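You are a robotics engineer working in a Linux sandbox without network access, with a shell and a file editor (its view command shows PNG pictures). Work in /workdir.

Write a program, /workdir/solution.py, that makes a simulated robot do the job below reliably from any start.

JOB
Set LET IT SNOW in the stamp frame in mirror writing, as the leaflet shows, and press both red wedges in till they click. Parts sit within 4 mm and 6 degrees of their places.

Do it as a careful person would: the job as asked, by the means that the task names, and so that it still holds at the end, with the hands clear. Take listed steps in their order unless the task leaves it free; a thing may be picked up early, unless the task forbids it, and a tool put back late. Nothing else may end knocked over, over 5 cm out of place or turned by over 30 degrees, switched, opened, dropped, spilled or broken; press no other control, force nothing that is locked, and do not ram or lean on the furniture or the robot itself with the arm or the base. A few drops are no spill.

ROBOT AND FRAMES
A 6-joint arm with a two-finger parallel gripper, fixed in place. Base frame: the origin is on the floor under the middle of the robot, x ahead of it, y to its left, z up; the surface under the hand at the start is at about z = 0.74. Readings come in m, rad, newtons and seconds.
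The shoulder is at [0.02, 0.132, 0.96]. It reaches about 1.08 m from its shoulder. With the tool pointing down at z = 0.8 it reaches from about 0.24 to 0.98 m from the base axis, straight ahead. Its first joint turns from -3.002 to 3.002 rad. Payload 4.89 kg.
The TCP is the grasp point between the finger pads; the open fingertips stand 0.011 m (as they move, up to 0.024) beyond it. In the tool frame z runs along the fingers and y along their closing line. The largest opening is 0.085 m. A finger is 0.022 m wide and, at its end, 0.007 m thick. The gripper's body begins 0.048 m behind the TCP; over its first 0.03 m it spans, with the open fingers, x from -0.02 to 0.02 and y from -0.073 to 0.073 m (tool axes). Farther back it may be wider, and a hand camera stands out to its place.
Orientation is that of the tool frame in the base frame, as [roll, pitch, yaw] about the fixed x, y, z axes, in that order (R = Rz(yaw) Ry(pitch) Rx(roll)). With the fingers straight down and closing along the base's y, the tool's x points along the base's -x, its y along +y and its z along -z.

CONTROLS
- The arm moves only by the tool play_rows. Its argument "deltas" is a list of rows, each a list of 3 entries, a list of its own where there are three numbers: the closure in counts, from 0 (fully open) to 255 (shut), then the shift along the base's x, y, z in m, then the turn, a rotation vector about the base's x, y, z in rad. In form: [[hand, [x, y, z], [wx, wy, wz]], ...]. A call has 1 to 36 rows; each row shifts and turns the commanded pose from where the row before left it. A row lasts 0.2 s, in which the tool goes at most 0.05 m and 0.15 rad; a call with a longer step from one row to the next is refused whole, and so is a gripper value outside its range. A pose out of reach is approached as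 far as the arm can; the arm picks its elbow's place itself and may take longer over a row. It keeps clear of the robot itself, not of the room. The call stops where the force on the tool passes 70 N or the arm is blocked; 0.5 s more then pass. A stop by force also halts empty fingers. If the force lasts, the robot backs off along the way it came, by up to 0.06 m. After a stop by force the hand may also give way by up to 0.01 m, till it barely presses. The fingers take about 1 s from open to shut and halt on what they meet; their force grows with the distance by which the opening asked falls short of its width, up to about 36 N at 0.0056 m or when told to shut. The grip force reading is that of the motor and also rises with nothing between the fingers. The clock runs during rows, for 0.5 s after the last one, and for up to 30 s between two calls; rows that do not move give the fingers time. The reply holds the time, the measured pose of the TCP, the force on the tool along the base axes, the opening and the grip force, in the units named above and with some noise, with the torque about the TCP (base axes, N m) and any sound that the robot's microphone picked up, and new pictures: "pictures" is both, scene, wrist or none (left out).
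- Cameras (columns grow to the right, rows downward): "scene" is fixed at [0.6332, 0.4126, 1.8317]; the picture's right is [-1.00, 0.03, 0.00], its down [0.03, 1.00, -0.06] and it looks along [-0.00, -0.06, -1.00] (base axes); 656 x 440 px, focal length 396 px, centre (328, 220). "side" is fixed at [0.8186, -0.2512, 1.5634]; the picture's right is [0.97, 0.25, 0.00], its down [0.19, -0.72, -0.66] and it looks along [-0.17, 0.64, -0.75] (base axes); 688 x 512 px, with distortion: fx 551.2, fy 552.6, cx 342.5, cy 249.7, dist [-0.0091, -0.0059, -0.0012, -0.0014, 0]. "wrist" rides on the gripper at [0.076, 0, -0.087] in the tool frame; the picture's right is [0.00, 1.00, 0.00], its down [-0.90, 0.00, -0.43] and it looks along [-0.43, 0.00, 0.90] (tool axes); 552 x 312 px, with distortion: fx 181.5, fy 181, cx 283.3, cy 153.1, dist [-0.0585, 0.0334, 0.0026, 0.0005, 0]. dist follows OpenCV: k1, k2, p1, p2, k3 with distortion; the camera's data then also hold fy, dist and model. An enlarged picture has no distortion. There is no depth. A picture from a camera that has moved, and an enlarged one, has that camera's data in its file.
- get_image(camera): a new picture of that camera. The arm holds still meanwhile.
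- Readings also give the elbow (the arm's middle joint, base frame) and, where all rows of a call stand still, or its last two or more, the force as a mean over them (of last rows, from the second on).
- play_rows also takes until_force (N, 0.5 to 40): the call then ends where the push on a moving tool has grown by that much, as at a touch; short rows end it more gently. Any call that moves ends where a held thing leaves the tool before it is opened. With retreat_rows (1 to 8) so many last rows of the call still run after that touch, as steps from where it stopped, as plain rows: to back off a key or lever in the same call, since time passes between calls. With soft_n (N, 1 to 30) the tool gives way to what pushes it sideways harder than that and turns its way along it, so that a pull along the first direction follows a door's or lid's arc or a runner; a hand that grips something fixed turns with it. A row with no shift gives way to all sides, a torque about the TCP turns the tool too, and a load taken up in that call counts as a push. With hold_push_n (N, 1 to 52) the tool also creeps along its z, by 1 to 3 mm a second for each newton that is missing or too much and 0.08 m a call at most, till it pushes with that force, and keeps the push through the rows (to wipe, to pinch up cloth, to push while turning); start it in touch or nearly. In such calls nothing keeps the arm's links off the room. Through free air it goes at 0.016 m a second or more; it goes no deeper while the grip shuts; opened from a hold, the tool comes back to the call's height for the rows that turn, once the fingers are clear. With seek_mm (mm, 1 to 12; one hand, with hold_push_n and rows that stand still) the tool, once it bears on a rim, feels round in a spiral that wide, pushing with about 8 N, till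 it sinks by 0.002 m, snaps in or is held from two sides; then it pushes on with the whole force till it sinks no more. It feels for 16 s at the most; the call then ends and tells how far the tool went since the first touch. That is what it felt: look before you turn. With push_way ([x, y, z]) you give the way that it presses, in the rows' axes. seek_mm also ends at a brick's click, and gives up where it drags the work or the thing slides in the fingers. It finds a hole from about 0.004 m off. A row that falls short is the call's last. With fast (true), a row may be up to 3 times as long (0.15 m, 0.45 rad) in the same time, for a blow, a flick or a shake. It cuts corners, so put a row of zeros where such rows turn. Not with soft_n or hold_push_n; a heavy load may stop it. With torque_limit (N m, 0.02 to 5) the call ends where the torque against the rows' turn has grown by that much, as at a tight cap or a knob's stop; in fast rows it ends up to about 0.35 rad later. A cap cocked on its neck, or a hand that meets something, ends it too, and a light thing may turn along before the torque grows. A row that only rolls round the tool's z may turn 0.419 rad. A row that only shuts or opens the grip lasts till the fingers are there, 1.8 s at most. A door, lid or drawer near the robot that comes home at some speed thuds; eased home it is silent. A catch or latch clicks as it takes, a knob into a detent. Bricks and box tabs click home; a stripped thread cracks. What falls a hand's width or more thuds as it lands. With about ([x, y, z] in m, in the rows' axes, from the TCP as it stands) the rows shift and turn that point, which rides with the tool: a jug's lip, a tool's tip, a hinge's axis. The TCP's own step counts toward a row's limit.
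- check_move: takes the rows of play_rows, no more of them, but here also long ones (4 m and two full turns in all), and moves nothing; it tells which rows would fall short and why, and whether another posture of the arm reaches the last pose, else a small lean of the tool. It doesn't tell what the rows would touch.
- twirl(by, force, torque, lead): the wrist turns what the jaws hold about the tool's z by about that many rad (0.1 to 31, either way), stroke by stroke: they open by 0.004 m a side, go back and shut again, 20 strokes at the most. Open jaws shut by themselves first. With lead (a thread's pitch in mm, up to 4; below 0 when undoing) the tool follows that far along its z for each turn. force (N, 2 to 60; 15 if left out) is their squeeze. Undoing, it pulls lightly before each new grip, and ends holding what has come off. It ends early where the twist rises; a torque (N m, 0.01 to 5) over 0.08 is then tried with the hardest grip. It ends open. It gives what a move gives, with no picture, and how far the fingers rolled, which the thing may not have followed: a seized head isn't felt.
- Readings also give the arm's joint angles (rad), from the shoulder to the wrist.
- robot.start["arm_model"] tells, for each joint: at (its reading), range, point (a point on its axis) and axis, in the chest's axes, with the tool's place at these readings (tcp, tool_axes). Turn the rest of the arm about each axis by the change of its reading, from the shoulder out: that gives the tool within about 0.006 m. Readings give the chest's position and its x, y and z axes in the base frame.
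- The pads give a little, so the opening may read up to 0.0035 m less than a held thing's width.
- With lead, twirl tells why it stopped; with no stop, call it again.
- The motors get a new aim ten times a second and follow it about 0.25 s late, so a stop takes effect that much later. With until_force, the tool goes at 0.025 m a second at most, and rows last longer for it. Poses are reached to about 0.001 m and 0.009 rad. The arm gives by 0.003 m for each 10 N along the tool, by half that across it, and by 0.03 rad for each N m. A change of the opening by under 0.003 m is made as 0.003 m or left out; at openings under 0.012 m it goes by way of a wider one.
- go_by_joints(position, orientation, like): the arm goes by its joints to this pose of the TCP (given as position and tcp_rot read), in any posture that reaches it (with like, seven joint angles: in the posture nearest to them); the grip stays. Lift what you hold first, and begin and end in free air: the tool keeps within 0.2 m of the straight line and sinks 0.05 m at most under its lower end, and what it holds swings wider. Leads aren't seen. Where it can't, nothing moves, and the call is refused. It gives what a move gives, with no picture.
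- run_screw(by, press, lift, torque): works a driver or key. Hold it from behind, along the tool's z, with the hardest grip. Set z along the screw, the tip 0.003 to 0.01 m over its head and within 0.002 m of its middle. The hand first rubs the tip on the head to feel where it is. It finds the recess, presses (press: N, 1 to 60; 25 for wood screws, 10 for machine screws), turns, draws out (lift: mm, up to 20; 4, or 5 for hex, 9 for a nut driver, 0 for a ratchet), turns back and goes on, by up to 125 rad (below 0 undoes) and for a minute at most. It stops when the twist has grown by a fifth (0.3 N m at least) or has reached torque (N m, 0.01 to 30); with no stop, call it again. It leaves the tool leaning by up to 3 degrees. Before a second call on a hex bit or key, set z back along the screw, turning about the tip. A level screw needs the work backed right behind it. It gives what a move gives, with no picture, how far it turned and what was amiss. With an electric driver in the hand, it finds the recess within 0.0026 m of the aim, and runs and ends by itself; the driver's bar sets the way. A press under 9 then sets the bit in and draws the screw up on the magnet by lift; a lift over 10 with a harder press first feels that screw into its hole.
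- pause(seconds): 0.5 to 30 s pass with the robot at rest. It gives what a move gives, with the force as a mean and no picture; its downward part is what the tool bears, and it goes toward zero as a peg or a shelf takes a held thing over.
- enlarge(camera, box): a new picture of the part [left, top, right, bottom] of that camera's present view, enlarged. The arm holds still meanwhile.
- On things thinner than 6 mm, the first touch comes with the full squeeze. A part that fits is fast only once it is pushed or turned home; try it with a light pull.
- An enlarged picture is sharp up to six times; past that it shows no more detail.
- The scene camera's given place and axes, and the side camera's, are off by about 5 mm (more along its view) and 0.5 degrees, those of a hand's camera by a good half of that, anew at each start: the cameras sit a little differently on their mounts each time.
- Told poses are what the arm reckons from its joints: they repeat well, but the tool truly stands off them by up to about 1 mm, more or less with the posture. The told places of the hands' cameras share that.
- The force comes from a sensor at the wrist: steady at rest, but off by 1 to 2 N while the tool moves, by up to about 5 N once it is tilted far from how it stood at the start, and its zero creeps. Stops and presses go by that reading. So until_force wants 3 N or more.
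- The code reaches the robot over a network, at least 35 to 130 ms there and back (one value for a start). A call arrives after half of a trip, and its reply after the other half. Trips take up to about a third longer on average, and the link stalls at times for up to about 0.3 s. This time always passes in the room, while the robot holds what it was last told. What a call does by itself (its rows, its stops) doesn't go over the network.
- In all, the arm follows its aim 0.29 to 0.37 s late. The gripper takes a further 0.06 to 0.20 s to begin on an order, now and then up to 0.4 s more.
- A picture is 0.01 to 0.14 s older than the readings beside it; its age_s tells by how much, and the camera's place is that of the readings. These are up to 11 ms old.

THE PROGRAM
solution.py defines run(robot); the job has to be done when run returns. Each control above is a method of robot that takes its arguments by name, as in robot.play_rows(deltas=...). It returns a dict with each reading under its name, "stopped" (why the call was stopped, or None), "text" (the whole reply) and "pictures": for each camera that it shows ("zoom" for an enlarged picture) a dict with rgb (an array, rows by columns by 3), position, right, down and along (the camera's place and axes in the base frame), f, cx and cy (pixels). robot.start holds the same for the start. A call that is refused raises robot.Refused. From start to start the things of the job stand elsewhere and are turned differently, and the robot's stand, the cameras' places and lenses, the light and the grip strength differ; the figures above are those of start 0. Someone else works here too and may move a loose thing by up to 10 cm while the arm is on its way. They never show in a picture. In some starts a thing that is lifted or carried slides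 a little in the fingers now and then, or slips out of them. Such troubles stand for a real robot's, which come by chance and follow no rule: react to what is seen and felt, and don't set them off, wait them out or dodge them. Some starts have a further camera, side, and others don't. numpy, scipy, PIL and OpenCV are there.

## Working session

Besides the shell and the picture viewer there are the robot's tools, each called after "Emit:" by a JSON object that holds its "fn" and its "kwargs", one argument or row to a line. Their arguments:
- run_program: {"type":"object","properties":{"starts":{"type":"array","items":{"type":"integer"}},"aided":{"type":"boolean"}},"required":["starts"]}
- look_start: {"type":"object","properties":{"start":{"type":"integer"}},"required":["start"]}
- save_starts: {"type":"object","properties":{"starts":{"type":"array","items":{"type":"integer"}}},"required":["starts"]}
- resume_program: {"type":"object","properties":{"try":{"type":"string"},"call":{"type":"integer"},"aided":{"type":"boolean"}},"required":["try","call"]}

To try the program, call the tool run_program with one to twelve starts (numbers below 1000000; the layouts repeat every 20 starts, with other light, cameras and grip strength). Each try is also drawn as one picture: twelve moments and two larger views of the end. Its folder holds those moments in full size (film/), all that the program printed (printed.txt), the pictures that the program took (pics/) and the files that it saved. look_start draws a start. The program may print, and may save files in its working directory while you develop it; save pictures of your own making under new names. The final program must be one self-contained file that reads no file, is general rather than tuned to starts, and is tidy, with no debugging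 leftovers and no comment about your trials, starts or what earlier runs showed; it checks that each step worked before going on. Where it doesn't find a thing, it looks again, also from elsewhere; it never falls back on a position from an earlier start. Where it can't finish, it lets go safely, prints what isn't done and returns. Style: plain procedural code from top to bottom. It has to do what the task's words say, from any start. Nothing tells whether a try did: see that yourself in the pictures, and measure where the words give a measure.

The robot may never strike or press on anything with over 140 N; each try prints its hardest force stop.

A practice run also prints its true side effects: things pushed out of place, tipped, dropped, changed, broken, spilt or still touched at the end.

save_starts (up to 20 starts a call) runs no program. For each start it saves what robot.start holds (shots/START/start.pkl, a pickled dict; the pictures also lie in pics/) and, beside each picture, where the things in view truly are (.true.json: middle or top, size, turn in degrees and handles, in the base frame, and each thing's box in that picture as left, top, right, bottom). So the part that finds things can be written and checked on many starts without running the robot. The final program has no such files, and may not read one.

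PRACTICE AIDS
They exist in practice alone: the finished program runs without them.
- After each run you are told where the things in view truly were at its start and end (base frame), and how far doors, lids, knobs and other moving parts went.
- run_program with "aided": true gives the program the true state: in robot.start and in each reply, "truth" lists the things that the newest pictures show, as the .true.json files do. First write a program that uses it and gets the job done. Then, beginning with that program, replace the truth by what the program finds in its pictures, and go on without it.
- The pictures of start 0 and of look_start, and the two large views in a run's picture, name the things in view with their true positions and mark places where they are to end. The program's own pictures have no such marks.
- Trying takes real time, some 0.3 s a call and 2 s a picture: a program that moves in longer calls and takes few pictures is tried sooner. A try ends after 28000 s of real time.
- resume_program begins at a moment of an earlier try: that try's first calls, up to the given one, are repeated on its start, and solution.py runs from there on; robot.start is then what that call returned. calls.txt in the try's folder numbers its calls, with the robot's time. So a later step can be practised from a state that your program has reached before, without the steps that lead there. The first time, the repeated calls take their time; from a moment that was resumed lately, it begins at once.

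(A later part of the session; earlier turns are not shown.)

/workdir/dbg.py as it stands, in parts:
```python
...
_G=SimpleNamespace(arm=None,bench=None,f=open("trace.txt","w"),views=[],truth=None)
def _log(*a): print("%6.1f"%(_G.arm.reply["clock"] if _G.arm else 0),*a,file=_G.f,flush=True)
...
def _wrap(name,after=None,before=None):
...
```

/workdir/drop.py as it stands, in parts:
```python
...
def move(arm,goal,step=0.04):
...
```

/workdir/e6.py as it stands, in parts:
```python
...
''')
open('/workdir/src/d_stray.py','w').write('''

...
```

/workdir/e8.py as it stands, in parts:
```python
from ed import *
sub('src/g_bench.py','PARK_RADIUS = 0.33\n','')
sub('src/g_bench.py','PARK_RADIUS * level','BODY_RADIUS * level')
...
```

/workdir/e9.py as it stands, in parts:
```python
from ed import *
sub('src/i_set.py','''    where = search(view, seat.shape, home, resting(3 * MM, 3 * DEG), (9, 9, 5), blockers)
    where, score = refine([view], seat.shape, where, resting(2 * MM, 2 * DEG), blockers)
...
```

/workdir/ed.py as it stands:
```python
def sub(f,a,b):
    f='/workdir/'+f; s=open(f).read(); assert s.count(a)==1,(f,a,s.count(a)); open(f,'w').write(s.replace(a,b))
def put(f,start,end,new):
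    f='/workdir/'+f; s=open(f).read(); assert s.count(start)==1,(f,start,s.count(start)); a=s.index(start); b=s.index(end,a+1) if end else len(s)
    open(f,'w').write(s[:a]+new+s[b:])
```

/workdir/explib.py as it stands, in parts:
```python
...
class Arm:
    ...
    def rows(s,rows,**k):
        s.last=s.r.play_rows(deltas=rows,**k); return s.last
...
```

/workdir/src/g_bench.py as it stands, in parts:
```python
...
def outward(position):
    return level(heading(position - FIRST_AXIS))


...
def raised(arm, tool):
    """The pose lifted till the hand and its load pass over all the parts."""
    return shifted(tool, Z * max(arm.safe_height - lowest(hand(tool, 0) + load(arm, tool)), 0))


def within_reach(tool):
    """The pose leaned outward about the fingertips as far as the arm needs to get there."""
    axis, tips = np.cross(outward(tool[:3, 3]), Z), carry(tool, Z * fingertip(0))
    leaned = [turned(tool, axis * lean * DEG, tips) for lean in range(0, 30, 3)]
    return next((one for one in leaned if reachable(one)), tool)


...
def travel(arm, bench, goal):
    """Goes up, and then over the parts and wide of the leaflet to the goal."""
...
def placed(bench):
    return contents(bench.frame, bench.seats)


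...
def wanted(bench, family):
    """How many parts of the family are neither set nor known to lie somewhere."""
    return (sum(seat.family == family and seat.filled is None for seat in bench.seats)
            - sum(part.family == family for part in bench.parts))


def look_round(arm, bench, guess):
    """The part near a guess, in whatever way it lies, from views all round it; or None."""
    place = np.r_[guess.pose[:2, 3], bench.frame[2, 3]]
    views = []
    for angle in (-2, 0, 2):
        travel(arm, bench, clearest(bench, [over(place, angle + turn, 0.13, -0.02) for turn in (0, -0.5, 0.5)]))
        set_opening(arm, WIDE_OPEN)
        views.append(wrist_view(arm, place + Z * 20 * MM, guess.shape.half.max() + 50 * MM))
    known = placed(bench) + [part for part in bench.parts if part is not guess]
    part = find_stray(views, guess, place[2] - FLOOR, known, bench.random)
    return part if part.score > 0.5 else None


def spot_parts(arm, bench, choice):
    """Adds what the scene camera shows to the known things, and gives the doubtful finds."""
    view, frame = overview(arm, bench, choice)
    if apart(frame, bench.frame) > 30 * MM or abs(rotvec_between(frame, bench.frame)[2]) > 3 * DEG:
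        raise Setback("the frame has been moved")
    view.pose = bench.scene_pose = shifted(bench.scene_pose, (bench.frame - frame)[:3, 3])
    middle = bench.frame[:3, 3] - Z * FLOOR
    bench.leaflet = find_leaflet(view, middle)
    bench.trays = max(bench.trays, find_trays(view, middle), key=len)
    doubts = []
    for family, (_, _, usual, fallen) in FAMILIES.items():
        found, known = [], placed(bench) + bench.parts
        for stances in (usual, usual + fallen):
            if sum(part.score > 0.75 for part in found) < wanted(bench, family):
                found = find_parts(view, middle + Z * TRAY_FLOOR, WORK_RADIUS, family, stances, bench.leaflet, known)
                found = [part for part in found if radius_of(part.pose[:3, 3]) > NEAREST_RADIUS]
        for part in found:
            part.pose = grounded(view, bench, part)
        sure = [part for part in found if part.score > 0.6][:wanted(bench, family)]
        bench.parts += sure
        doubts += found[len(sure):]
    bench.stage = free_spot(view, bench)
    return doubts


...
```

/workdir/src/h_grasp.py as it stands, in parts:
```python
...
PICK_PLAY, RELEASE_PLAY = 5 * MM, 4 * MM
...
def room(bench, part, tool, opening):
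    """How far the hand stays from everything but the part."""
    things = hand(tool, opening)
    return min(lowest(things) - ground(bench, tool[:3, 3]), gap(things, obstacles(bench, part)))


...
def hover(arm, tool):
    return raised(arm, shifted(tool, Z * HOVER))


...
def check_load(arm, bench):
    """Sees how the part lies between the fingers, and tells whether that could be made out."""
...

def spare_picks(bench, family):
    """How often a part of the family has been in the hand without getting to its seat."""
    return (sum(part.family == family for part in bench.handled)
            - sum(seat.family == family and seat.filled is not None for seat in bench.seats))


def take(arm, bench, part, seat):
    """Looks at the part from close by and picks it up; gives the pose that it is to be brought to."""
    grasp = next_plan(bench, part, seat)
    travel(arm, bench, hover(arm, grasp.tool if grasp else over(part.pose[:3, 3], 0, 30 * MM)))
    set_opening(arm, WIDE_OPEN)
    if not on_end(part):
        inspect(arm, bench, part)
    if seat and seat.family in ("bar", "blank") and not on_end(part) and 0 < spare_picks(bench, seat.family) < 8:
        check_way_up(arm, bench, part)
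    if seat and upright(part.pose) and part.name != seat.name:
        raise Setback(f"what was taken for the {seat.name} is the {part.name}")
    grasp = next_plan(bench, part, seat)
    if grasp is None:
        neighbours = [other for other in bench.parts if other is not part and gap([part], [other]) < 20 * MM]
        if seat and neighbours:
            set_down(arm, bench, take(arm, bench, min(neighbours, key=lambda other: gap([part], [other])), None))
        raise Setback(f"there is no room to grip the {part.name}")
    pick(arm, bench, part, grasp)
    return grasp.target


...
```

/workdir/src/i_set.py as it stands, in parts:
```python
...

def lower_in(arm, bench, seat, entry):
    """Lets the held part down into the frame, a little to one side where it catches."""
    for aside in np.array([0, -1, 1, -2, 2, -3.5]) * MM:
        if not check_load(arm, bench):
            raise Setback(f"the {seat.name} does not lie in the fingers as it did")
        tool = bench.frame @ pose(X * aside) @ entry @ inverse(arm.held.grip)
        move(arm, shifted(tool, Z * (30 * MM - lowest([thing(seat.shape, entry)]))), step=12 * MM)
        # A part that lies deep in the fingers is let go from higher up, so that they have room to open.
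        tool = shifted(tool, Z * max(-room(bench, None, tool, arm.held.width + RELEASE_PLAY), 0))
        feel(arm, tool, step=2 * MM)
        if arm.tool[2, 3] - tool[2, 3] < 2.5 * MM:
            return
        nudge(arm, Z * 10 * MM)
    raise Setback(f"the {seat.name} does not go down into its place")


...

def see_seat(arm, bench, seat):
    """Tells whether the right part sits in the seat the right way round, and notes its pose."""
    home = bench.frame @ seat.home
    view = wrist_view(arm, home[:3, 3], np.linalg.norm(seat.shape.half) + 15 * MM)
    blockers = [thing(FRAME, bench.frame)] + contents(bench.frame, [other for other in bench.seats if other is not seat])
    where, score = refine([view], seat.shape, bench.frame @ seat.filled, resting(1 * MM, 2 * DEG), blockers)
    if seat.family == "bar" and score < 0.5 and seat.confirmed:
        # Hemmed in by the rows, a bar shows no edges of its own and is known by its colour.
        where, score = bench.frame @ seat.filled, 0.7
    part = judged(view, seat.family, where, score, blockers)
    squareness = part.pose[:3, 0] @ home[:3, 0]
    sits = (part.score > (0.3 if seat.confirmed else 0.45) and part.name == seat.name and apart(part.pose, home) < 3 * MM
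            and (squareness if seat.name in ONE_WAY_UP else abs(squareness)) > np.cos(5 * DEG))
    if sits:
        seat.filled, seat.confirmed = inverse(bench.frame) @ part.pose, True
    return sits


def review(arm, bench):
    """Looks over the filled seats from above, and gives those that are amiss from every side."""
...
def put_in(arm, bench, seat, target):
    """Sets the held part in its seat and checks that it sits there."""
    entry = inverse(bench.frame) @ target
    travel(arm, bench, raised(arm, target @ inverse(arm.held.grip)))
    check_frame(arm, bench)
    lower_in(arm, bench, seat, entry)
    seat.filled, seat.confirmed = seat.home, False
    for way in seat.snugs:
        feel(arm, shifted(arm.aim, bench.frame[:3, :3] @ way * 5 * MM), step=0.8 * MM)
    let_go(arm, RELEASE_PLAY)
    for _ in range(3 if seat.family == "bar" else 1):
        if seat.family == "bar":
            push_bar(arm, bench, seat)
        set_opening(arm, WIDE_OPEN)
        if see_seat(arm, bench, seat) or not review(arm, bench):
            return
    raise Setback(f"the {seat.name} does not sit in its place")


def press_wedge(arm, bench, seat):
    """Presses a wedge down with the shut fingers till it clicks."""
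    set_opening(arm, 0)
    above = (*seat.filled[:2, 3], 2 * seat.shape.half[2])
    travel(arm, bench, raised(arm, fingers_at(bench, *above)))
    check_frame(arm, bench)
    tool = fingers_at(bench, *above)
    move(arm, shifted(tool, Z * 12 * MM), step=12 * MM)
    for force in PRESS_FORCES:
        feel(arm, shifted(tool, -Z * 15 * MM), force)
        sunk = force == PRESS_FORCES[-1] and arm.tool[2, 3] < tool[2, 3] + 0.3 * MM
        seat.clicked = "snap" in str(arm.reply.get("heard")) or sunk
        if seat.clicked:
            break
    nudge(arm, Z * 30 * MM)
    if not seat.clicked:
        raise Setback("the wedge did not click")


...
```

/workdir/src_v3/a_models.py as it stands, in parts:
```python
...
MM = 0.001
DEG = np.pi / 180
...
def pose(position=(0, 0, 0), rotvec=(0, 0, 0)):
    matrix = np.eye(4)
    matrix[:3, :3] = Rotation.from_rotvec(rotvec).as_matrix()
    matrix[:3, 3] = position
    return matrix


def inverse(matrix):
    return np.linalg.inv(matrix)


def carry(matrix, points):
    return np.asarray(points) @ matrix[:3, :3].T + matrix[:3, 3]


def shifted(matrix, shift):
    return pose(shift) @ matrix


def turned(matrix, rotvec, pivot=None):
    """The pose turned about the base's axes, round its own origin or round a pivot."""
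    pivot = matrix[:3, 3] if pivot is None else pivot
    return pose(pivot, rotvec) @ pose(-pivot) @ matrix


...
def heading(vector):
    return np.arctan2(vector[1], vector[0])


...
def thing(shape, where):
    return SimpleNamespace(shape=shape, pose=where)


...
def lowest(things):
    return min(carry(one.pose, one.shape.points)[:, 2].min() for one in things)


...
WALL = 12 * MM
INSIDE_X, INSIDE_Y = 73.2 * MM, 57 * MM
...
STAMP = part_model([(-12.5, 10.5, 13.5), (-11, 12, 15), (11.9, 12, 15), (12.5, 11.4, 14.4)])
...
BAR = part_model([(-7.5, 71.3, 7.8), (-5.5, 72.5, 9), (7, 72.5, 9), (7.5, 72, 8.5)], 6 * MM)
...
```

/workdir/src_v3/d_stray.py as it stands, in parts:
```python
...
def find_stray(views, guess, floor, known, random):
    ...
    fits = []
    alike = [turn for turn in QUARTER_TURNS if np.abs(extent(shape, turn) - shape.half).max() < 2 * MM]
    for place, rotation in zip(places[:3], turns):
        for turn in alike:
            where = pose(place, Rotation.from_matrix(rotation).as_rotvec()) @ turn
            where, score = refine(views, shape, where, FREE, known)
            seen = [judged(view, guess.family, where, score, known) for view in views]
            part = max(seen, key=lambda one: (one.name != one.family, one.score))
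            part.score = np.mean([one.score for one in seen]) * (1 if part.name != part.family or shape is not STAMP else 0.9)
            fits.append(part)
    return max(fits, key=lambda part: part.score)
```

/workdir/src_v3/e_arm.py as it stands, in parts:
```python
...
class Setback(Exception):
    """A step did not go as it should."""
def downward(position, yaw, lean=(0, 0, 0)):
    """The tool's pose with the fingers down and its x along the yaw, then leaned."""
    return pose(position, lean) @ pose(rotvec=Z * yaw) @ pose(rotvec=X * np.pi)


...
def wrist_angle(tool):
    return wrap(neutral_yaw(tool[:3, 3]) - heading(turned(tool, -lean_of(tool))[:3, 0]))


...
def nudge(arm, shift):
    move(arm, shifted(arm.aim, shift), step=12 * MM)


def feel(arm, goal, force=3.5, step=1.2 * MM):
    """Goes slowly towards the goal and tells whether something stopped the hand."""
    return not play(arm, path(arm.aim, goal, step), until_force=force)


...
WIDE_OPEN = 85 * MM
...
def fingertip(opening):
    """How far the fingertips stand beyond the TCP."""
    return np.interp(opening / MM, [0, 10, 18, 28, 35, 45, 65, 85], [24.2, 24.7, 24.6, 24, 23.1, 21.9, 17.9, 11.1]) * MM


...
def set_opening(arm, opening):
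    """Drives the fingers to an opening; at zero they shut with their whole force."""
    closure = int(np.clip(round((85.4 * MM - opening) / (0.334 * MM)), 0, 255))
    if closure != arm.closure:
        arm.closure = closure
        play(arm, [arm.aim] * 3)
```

```bash
cd /workdir && cp -r src src_v4 && python3 - <<'E'
from ed import *
sub('src/d_stray.py','''            part.score = np.mean([one.score for one in seen]) * (1 if part.name != part.family or shape is not STAMP else 0.9)
''','''            # A shadow easily makes a flat bar look as if it lay on its side.
            doubtful = part.name == "stamp" or (shape is BAR and abs(where[2, 1]) > 0.7)
            part.score = np.mean([one.score for one in seen]) * (0.88 if doubtful else 1)
''')
sub('src/g_bench.py','''    for angle in (-2, 0, 2):
        travel(arm, bench, clearest''','''    for angle in np.array([-2, 0, 2]) + bench.random.uniform(-0.3, 0.3):
        travel(arm, bench, clearest''')
sub('src/g_bench.py','''        found, known = [], placed(bench) + bench.parts
        for stances in (usual, usual + fallen):
            if sum(part.score > 0.75 for part in found) < wanted(bench, family):
''','''        found, known = [], placed(bench) + bench.parts
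        beyond_doubt = 0.75 if spare_picks(bench, family) else 0.6
        for stances in (usual, usual + fallen):
            if sum(part.score > beyond_doubt for part in found) < wanted(bench, family):
''')
s=open('/workdir/src/h_grasp.py').read(); a=s.index('def spare_picks'); b=s.index('def take(')
block=s[a:b]; open('/workdir/src/h_grasp.py','w').write(s[:a]+s[b:])
sub('src/g_bench.py','def look_round(',block+'def look_round(')
put('src/i_set.py','def lower_in(','def see_seat(','''def dip_bar(arm, bench, tool):
    """Dips one end of the held bar into the frame and slides it up to the wall; gives the tool's pose set right by that."""
    start, middle = arm.aim, (tool @ arm.held.grip)[:3, 3]
    along = min(bench.frame[:3, 0], -bench.frame[:3, 0], key=lambda way: way @ outward(middle))
    rise = max(bench.frame[2, 3] + 20 * MM - middle[2], 3 * MM)
    if feel(arm, shifted(turned(tool, np.cross(Z, along) * 6 * DEG, middle), Z * rise - along * 8 * MM), step=2 * MM):
        nudge(arm, Z * 2 * MM)
    if not feel(arm, shifted(arm.aim, along * 15 * MM), step=0.8 * MM):
        move(arm, start, step=12 * MM)
        return tool
    return shifted(tool, along * (((arm.tool @ arm.held.grip)[:3, 3] - middle) @ along - 0.8 * MM))


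def lower_in(arm, bench, seat, entry):
    """Lets the held part down into the frame, a little to one side where it catches."""
    for aside in np.array([0, -1, 1, -2, 2, -3.5]) * MM:
        if not check_load(arm, bench):
            raise Setback(f"the {seat.name} does not lie in the fingers as it did")
        tool = bench.frame @ pose(X * aside) @ entry @ inverse(arm.held.grip)
        move(arm, shifted(tool, Z * (30 * MM - lowest([thing(seat.shape, entry)]))), step=12 * MM)
        # A part that lies deep in the fingers is let go from higher up, so that they have room to open.
        tool = shifted(tool, Z * max(-room(bench, None, tool, arm.held.width + RELEASE_PLAY), 0))
        if seat.shape is BAR:
            tool = dip_bar(arm, bench, tool)
            feel(arm, tool, 7, 0.8 * MM)
        else:
            feel(arm, tool, step=2 * MM)
        if arm.tool[2, 3] - tool[2, 3] < 4 * MM:
            return
        nudge(arm, Z * 10 * MM)
    raise Setback(f"the {seat.name} does not go down into its place")


def fingers_at(bench, x, y, z):
    """The tool's pose with the shut fingertips at this place in the frame, broadside to the rows."""
    tools = [downward(carry(bench.frame, [x, y, z + fingertip(0)]), heading(side * bench.frame[:3, 0])) for side in (1, -1)]
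    return within_reach(min(tools, key=lambda tool: abs(wrist_angle(tool))))


def come_down(arm, bench, tool, height):
    """Brings the shut fingers over the parts and down to this height above the pose."""
    set_opening(arm, 0)
    travel(arm, bench, raised(arm, tool))
    move(arm, shifted(tool, Z * height), step=12 * MM)


def push_bar(arm, bench, seat):
    """Pushes a bar up to its row with the shut fingers."""
    behind = seat.entry[1, 3] - 19 * MM
    over_wall = behind < -INSIDE_Y + 9 * MM
    tool = fingers_at(bench, 0, behind, WALL if over_wall else 0)
    come_down(arm, bench, tool, 18 * MM)
    feel(arm, shifted(tool, -Z * 3 * MM if over_wall else Z * 9.5 * MM))
    if over_wall:
        nudge(arm, Z * 1 * MM)
    feel(arm, shifted(arm.aim, bench.frame[:3, 1] * (seat.home[1, 3] - behind - 12 * MM)), 7, 2 * MM)
    nudge(arm, -bench.frame[:3, 1] * 5 * MM)


def lies_flat(arm, bench, seat):
    """Tells by a touch on its top whether a bar lies flat on the frame's floor."""
    tool = fingers_at(bench, 0, seat.home[1, 3] - BAR.half[1], 2 * BAR.half[2])
    come_down(arm, bench, tool, 10 * MM)
    feel(arm, shifted(tool, -Z * 5 * MM))
    miss = arm.tool[2, 3] - tool[2, 3]
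    move(arm, hover(arm, arm.aim), step=12 * MM)
    return -2.5 * MM < miss < 1.5 * MM


def sweep_walls(arm, bench, seat):
    """Pushes inward an end of a bar that has stayed on a wall."""
    for side in (1, -1):
        tool = fingers_at(bench, side * (INSIDE_X + 22 * MM), seat.home[1, 3] - BAR.half[1], 18 * MM)
        come_down(arm, bench, tool, 15 * MM)
        if not feel(arm, tool, step=2 * MM):
            feel(arm, shifted(tool, -side * bench.frame[:3, 0] * 12.5 * MM), 7)
            nudge(arm, side * bench.frame[:3, 0] * 3 * MM)


''')
put('src/i_set.py','''    for _ in range(3 if seat.family == "bar" else 1):''','def press_wedge(','''    for _ in range(3 if seat.shape is BAR else 1):
        if seat.shape is BAR:
            push_bar(arm, bench, seat)
            if not lies_flat(arm, bench, seat):
                sweep_walls(arm, bench, seat)
                continue
        set_opening(arm, WIDE_OPEN)
        if see_seat(arm, bench, seat) or not review(arm, bench):
            return
    raise Setback(f"the {seat.name} does not sit in its place")


''')
E
cat >> dbg.py <<'E'
_wrap("dip_bar",lambda r,b,arm,bench,tool:_log(" DIP corr %.1f"%(((r-tool)[:3,3]@bench.frame[:3,0])/MM)))
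_wrap("lies_flat",lambda r,b,*a:_log(" FLAT",r))
E
cat > offx.py <<'E'
_db=dip_bar
_N=[0]
def dip_bar(arm,bench,tool):
    r=_db(arm,bench,tool); _N[0]+=1
    if bench.seats[6].filled is not None and _G.spoil:
        _log("SPOIL"); nudge(arm,Z*12*MM); r=shifted(r,bench.frame[:3,0]*_G.spoil*MM); move(arm,shifted(r,Z*12*MM),step=12*MM); _G.spoil=0
    return r
_run2=run
def run(robot):
    _G.spoil=[3.5,-3.5,5,-2.5][int(abs(robot.start["pictures"]["scene"]["position"][0])*1e4)%4]
    _run2(robot)
E
python3 build.py src/z_run.py dbg.py offx.py; cat drop.py
```

```text
# ======== development only: parts are let fall on the way, to practise recovery ========
_rng=np.random.default_rng()
_move=move
def move(arm,goal,step=0.04):
    if arm.held and step>0.03 and np.linalg.norm((goal-arm.aim)[:2,3])>0.08 and _rng.random()<0.3 and getattr(_G,"drops",0)<5:
        _G.drops=getattr(_G,"drops",0)+1
        P=path(arm.aim,goal,step); k=max(2,int(round(len(P)*_rng.uniform(0.3,1)**0.6))); P=P[:k]
        c=int((85.4*MM-arm.held.width-12*MM)/(0.334*MM))
        rows=[[255 if i<k-1 else c,(b-a)[:3,3].tolist(),rotvec_between(a,b).tolist()] for i,(a,b) in enumerate(zip([arm.aim]+P,P))]
        take_readings(arm,arm.robot.play_rows(deltas=rows)); arm.aim=arm.tool
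        arm.held.part.pose=arm.tool@arm.held.grip
        _log("DROP",arm.held.part.name,_p(inverse(_G.bench.frame)@arm.held.part.pose)); arm.closure=c; arm.held=None
        raise Setback("let fall")
    _move(arm,goal,step)
```

Emit:
{"fn": "run_program", "kwargs": {
  "starts": [102,108,110,101,104,111],
  "aided": true
}}

```text
start 102: the program ran to its end; ended at 801 s after 571 calls; force stops 0; side effects: none; picture: runs/047_start102/film.png
truly, at the start (base frame, m): stamp frame middle [0.561, 0.477, 0.749], turned -64.0 degrees; letter l stamp middle [0.399, 0.67, 0.759], turned -42.0 degrees; letter e stamp middle [0.85, 0.293, 0.759], turned 131.0 degrees; letter t stamp middle [0.301, 0.714, 0.759], turned 95.0 degrees; blank spacer middle [0.733, 0.246, 0.757], turned -117.0 degrees; letter i stamp middle [0.777, 0.335, 0.759], turned -90.0 degrees; letter t stamp middle [0.349, 0.693, 0.759], turned 120.0 degrees; snowflake stamp middle [0.386, 0.739, 0.759], turned -132.0 degrees; letter s stamp middle [0.84, 0.217, 0.759], turned -89.0 degrees; letter n stamp middle [0.451, 0.653, 0.759], turned -133.0 degrees; letter o stamp middle [0.801, 0.383, 0.759], turned 23.0 degrees; letter w stamp middle [0.43, 0.704, 0.759], turned -118.0 degrees; snowflake stamp middle [0.721, 0.312, 0.759], turned -59.0 degrees; spacing bar middle [0.485, 0.795, 0.752], turned -42.0 degrees; spacing bar middle [0.874, 0.383, 0.752], turned -39.0 degrees; locking wedge middle [0.352, 0.775, 0.753], turned 49.0 degrees
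truly, at the end (base frame, m): stamp frame middle [0.561, 0.477, 0.749], turned -64.0 degrees; letter l stamp middle [0.626, 0.44, 0.76], turned -64.0 degrees; letter e stamp middle [0.615, 0.461, 0.76], turned -64.0 degrees; letter t stamp middle [0.573, 0.549, 0.76], turned -64.0 degrees; blank spacer middle [0.594, 0.505, 0.758], turned -64.0 degrees; letter i stamp middle [0.584, 0.526, 0.76], turned -64.0 degrees; letter t stamp middle [0.605, 0.483, 0.76], turned -64.0 degrees; snowflake stamp middle [0.529, 0.528, 0.76], turned -64.0 degrees; letter s stamp middle [0.572, 0.44, 0.76], turned -64.0 degrees; letter n stamp middle [0.562, 0.462, 0.76], turned -64.0 degrees; letter o stamp middle [0.551, 0.484, 0.76], turned 116.0 degrees; letter w stamp middle [0.54, 0.506, 0.76], turned -64.0 degrees; snowflake stamp middle [0.582, 0.419, 0.76], turned -64.0 degrees; spacing bar middle [0.578, 0.484, 0.754], turned -64.0 degrees; spacing bar middle [0.534, 0.463, 0.754], turned 116.0 degrees; locking wedge middle [0.502, 0.488, 0.758], turned -64.0 degrees
Setback: the bar did not come to lie between the fingers.
Setback: the bar slipped out of the fingers.
Setback: the wedge slipped out of the fingers.
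LET IT SNOW is set and both wedges have clicked.

start 108: the program ran to its end; ended at 752 s after 461 calls; force stops 0; side effects: none; picture: runs/047_start108/film.png
truly, at the start (base frame, m): stamp frame middle [0.489, 0.409, 0.749], turned -25.0 degrees; letter l stamp middle [0.339, 0.613, 0.759], turned -41.0 degrees; letter e stamp middle [0.807, 0.207, 0.759], turned 49.0 degrees; letter t stamp middle [0.307, 0.704, 0.759], turned 95.0 degrees; blank spacer middle [0.72, 0.245, 0.757], turned 85.0 degrees; letter i stamp middle [0.805, 0.268, 0.759], turned -10.0 degrees; letter t stamp middle [0.248, 0.657, 0.759], turned -7.0 degrees; snowflake stamp middle [0.427, 0.601, 0.759], turned -43.0 degrees; letter s stamp middle [0.749, 0.174, 0.759], turned -42.0 degrees; letter n stamp middle [0.486, 0.652, 0.759], turned -6.0 degrees; letter o stamp middle [0.664, 0.311, 0.759], turned 78.0 degrees; letter w stamp middle [0.365, 0.655, 0.759], turned -158.0 degrees; snowflake stamp middle [0.653, 0.252, 0.759], turned -44.0 degrees; spacing bar middle [0.413, 0.715, 0.752], turned -47.0 degrees; spacing bar middle [0.807, 0.321, 0.752], turned -40.0 degrees; locking wedge middle [0.546, 0.61, 0.748], turned -133.0 degrees
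truly, at the end (base frame, m): stamp frame middle [0.489, 0.409, 0.749], turned -25.0 degrees; letter l stamp middle [0.562, 0.422, 0.76], turned -25.0 degrees; letter e stamp middle [0.54, 0.432, 0.76], turned -25.0 degrees; letter t stamp middle [0.518, 0.442, 0.76], turned -25.0 degrees; blank spacer middle [0.497, 0.452, 0.758], turned -25.0 degrees; letter i stamp middle [0.475, 0.462, 0.76], turned -25.0 degrees; letter t stamp middle [0.452, 0.472, 0.76], turned -25.0 degrees; snowflake stamp middle [0.542, 0.378, 0.76], turned -25.0 degrees; letter s stamp middle [0.52, 0.388, 0.76], turned -25.0 degrees; letter n stamp middle [0.498, 0.398, 0.76], turned -25.0 degrees; letter o stamp middle [0.477, 0.408, 0.76], turned -25.0 degrees; letter w stamp middle [0.455, 0.418, 0.76], turned -25.0 degrees; snowflake stamp middle [0.432, 0.429, 0.76], turned -25.0 degrees; spacing bar middle [0.496, 0.425, 0.754], turned 155.0 degrees; spacing bar middle [0.476, 0.382, 0.754], turned -25.0 degrees; locking wedge middle [0.436, 0.38, 0.758], turned -25.0 degrees
LET IT SNOW is set and both wedges have clicked.

start 110: the program ran to its end; ended at 847 s after 513 calls; force stops 0; side effects: none; picture: runs/047_start110/film.png
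truly, at the start (base frame, m): stamp frame middle [0.654, 0.419, 0.749], turned -41.0 degrees; letter l stamp middle [0.464, 0.564, 0.759], turned 74.0 degrees; letter e stamp middle [0.908, 0.207, 0.759], turned -174.0 degrees; letter t stamp middle [0.4, 0.644, 0.759], turned 110.0 degrees; blank spacer middle [0.793, 0.296, 0.757], turned 38.0 degrees; letter i stamp middle [0.949, 0.281, 0.759], turned -120.0 degrees; letter t stamp middle [0.349, 0.617, 0.759], turned 84.0 degrees; snowflake stamp middle [0.589, 0.64, 0.759], turned 132.0 degrees; letter s stamp middle [0.86, 0.112, 0.759], turned -71.0 degrees; letter n stamp middle [0.472, 0.492, 0.759], turned -138.0 degrees; letter o stamp middle [0.723, 0.312, 0.754], turned -52.0 degrees; letter w stamp middle [0.409, 0.522, 0.759], turned 37.0 degrees; snowflake stamp middle [0.881, 0.253, 0.759], turned -15.0 degrees; spacing bar middle [0.505, 0.723, 0.752], turned 131.0 degrees; spacing bar middle [0.855, 0.289, 0.752], turned -129.0 degrees; locking wedge middle [0.44, 0.618, 0.753], turned -126.0 degrees
truly, at the end (base frame, m): stamp frame middle [0.592, 0.396, 0.749], turned -40.0 degrees; letter l stamp middle [0.665, 0.388, 0.76], turned -40.0 degrees; letter e stamp middle [0.647, 0.404, 0.76], turned -40.0 degrees; letter t stamp middle [0.629, 0.419, 0.76], turned -40.0 degrees; blank spacer middle [0.611, 0.435, 0.758], turned -40.0 degrees; letter i stamp middle [0.592, 0.451, 0.76], turned 140.0 degrees; letter t stamp middle [0.572, 0.468, 0.76], turned -40.0 degrees; snowflake stamp middle [0.634, 0.352, 0.76], turned 140.0 degrees; letter s stamp middle [0.616, 0.367, 0.76], turned -40.0 degrees; letter n stamp middle [0.597, 0.383, 0.76], turned 140.0 degrees; letter o stamp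 middle [0.579, 0.399, 0.76], turned -40.0 degrees; letter w stamp middle [0.56, 0.415, 0.76], turned -40.0 degrees; snowflake stamp middle [0.542, 0.43, 0.76], turned -40.0 degrees; spacing bar middle [0.603, 0.41, 0.754], turned -40.0 degrees; spacing bar middle [0.572, 0.373, 0.754], turned 140.0 degrees; locking wedge middle [0.532, 0.382, 0.758], turned -40.0 degrees
Setback: the frame was not seen clearly.
LET IT SNOW is set and both wedges have clicked.

start 101: the program ran to its end; ended at 835 s after 564 calls; force stops 0; side effects: none; picture: runs/047_start101/film.png
truly, at the start (base frame, m): stamp frame middle [0.612, -0.171, 0.749], turned -62.0 degrees; letter l stamp middle [0.547, 0.061, 0.759], turned 11.0 degrees; letter e stamp middle [0.526, -0.384, 0.759], turned 175.0 degrees; letter t stamp middle [0.632, 0.178, 0.759], turned 84.0 degrees; blank spacer middle [0.639, -0.33, 0.757], turned -131.0 degrees; letter i stamp middle [0.559, -0.524, 0.759], turned -101.0 degrees; letter t stamp middle [0.578, 0.173, 0.759], turned 144.0 degrees; snowflake stamp middle [0.504, 0.086, 0.759], turned 89.0 degrees; letter s stamp middle [0.538, -0.48, 0.759], turned -102.0 degrees; letter n stamp middle [0.523, 0.162, 0.759], turned -106.0 degrees; letter o stamp middle [0.581, -0.369, 0.759], turned 62.0 degrees; letter w stamp middle [0.653, 0.129, 0.759], turned 76.0 degrees; snowflake stamp middle [0.52, -0.326, 0.759], turned -88.0 degrees; spacing bar middle [0.698, 0.125, 0.752], turned -92.0 degrees; spacing bar middle [0.699, -0.453, 0.752], turned -90.0 degrees; locking wedge middle [0.565, 0.111, 0.753], turned -36.0 degrees
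truly, at the end (base frame, m): stamp frame middle [0.612, -0.171, 0.749], turned -62.0 degrees; letter l stamp middle [0.677, -0.205, 0.76], turned -62.0 degrees; letter e stamp middle [0.666, -0.184, 0.76], turned -62.0 degrees; letter t stamp middle [0.655, -0.163, 0.76], turned -62.0 degrees; blank spacer middle [0.644, -0.142, 0.758], turned -62.0 degrees; letter i stamp middle [0.632, -0.12, 0.76], turned -62.0 degrees; letter t stamp middle [0.621, -0.099, 0.76], turned -62.0 degrees; snowflake stamp middle [0.578, -0.121, 0.76], turned 118.0 degrees; letter s stamp middle [0.624, -0.207, 0.76], turned -62.0 degrees; letter n stamp middle [0.612, -0.185, 0.76], turned 118.0 degrees; letter o stamp middle [0.601, -0.164, 0.76], turned 118.0 degrees; letter w stamp middle [0.59, -0.143, 0.76], turned -62.0 degrees; snowflake stamp middle [0.635, -0.228, 0.76], turned -62.0 degrees; spacing bar middle [0.627, -0.162, 0.754], turned 118.0 degrees; spacing bar middle [0.585, -0.186, 0.754], turned -62.0 degrees; locking wedge middle [0.552, -0.162, 0.758], turned -62.0 degrees
Setback: the W is not where it was seen.
LET IT SNOW is set and both wedges have clicked.

start 104: the program ran to its end; ended at 674 s after 428 calls; force stops 0; side effects: none; picture: runs/047_start104/film.png
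truly, at the start (base frame, m): stamp frame middle [0.641, 0.465, 0.749], turned -100.0 degrees; letter l stamp middle [0.388, 0.678, 0.759], turned 102.0 degrees; letter e stamp middle [0.831, 0.15, 0.759], turned -154.0 degrees; letter t stamp middle [0.487, 0.599, 0.759], turned -125.0 degrees; blank spacer middle [0.752, 0.198, 0.757], turned 137.0 degrees; letter i stamp middle [0.788, 0.256, 0.759], turned -38.0 degrees; letter t stamp middle [0.42, 0.719, 0.759], turned -3.0 degrees; snowflake stamp middle [0.496, 0.657, 0.759], turned 71.0 degrees; letter s stamp middle [0.731, 0.29, 0.759], turned -109.0 degrees; letter n stamp middle [0.332, 0.64, 0.759], turned 154.0 degrees; letter o stamp middle [0.782, 0.325, 0.759], turned -45.0 degrees; letter w stamp middle [0.449, 0.673, 0.759], turned 134.0 degrees; snowflake stamp middle [0.689, 0.249, 0.759], turned -177.0 degrees; spacing bar middle [0.48, 0.737, 0.752], turned -43.0 degrees; spacing bar middle [0.895, 0.301, 0.752], turned -48.0 degrees; locking wedge middle [0.555, 0.657, 0.757], turned 47.0 degrees
truly, at the end (base frame, m): stamp frame middle [0.642, 0.465, 0.749], turned -100.0 degrees; letter l stamp middle [0.673, 0.398, 0.76], turned -100.0 degrees; letter e stamp middle [0.677, 0.421, 0.76], turned -100.0 degrees; letter t stamp middle [0.681, 0.445, 0.76], turned -100.0 degrees; blank spacer middle [0.685, 0.469, 0.758], turned -100.0 degrees; letter i stamp middle [0.689, 0.492, 0.76], turned 80.0 degrees; letter t stamp middle [0.693, 0.517, 0.76], turned -100.0 degrees; snowflake stamp middle [0.646, 0.526, 0.76], turned 80.0 degrees; letter s stamp middle [0.629, 0.429, 0.76], turned -100.0 degrees; letter n stamp middle [0.633, 0.453, 0.76], turned -100.0 degrees; letter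 o stamp middle [0.637, 0.477, 0.76], turned 80.0 degrees; letter w stamp middle [0.642, 0.5, 0.76], turned -100.0 degrees; snowflake stamp middle [0.625, 0.406, 0.76], turned -100.0 degrees; spacing bar middle [0.612, 0.471, 0.754], turned -100.0 degrees; spacing bar middle [0.659, 0.462, 0.754], turned 80.0 degrees; locking wedge middle [0.587, 0.438, 0.758], turned 81.0 degrees
LET IT SNOW is set and both wedges have clicked.

start 111: the program ran to its end; ended at 861 s after 527 calls; force stops 0; side effects: none; picture: runs/047_start111/film.png
truly, at the start (base frame, m): stamp frame middle [0.597, -0.217, 0.749], turned -92.0 degrees; letter l stamp middle [0.528, 0.047, 0.759], turned 1.0 degrees; letter e stamp middle [0.618, -0.573, 0.759], turned -33.0 degrees; letter t stamp middle [0.672, -0.081, 0.754], turned 87.0 degrees; blank spacer middle [0.506, -0.478, 0.757], turned -11.0 degrees; letter i stamp middle [0.647, -0.451, 0.759], turned 100.0 degrees; letter t stamp middle [0.577, 0.061, 0.759], turned -153.0 degrees; snowflake stamp middle [0.646, -0.01, 0.759], turned 4.0 degrees; letter s stamp middle [0.594, -0.442, 0.759], turned 105.0 degrees; letter n stamp middle [0.517, 0.147, 0.759], turned 49.0 degrees; letter o stamp middle [0.676, -0.336, 0.754], turned -135.0 degrees; letter w stamp middle [0.535, 0.004, 0.759], turned -91.0 degrees; snowflake stamp middle [0.576, -0.394, 0.759], turned 56.0 degrees; spacing bar middle [0.693, 0.085, 0.752], turned -90.0 degrees; spacing bar middle [0.699, -0.503, 0.752], turned -90.0 degrees; locking wedge middle [0.7, -0.021, 0.753], turned -141.0 degrees
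truly, at the end (base frame, m): stamp frame middle [0.597, -0.217, 0.749], turned -92.0 degrees; letter l stamp middle [0.637, -0.28, 0.76], turned -92.0 degrees; letter e stamp middle [0.638, -0.256, 0.76], turned -92.0 degrees; letter t stamp middle [0.639, -0.231, 0.76], turned -92.0 degrees; blank spacer middle [0.64, -0.207, 0.758], turned -92.0 degrees; letter i stamp middle [0.641, -0.183, 0.76], turned 88.0 degrees; letter t stamp middle [0.641, -0.158, 0.76], turned -92.0 degrees; snowflake stamp middle [0.593, -0.157, 0.76], turned -92.0 degrees; letter s stamp middle [0.59, -0.254, 0.76], turned 88.0 degrees; letter n stamp middle [0.591, -0.23, 0.76], turned -92.0 degrees; letter o stamp middle [0.592, -0.206, 0.76], turned 88.0 degrees; letter w stamp middle [0.593, -0.182, 0.76], turned -92.0 degrees; snowflake stamp middle [0.589, -0.278, 0.76], turned 88.0 degrees; spacing bar middle [0.615, -0.218, 0.754], turned -92.0 degrees; spacing bar middle [0.567, -0.216, 0.754], turned -92.0 degrees; locking wedge middle [0.547, -0.251, 0.758], turned 88.0 degrees
LET IT SNOW is set and both wedges have clicked.
```

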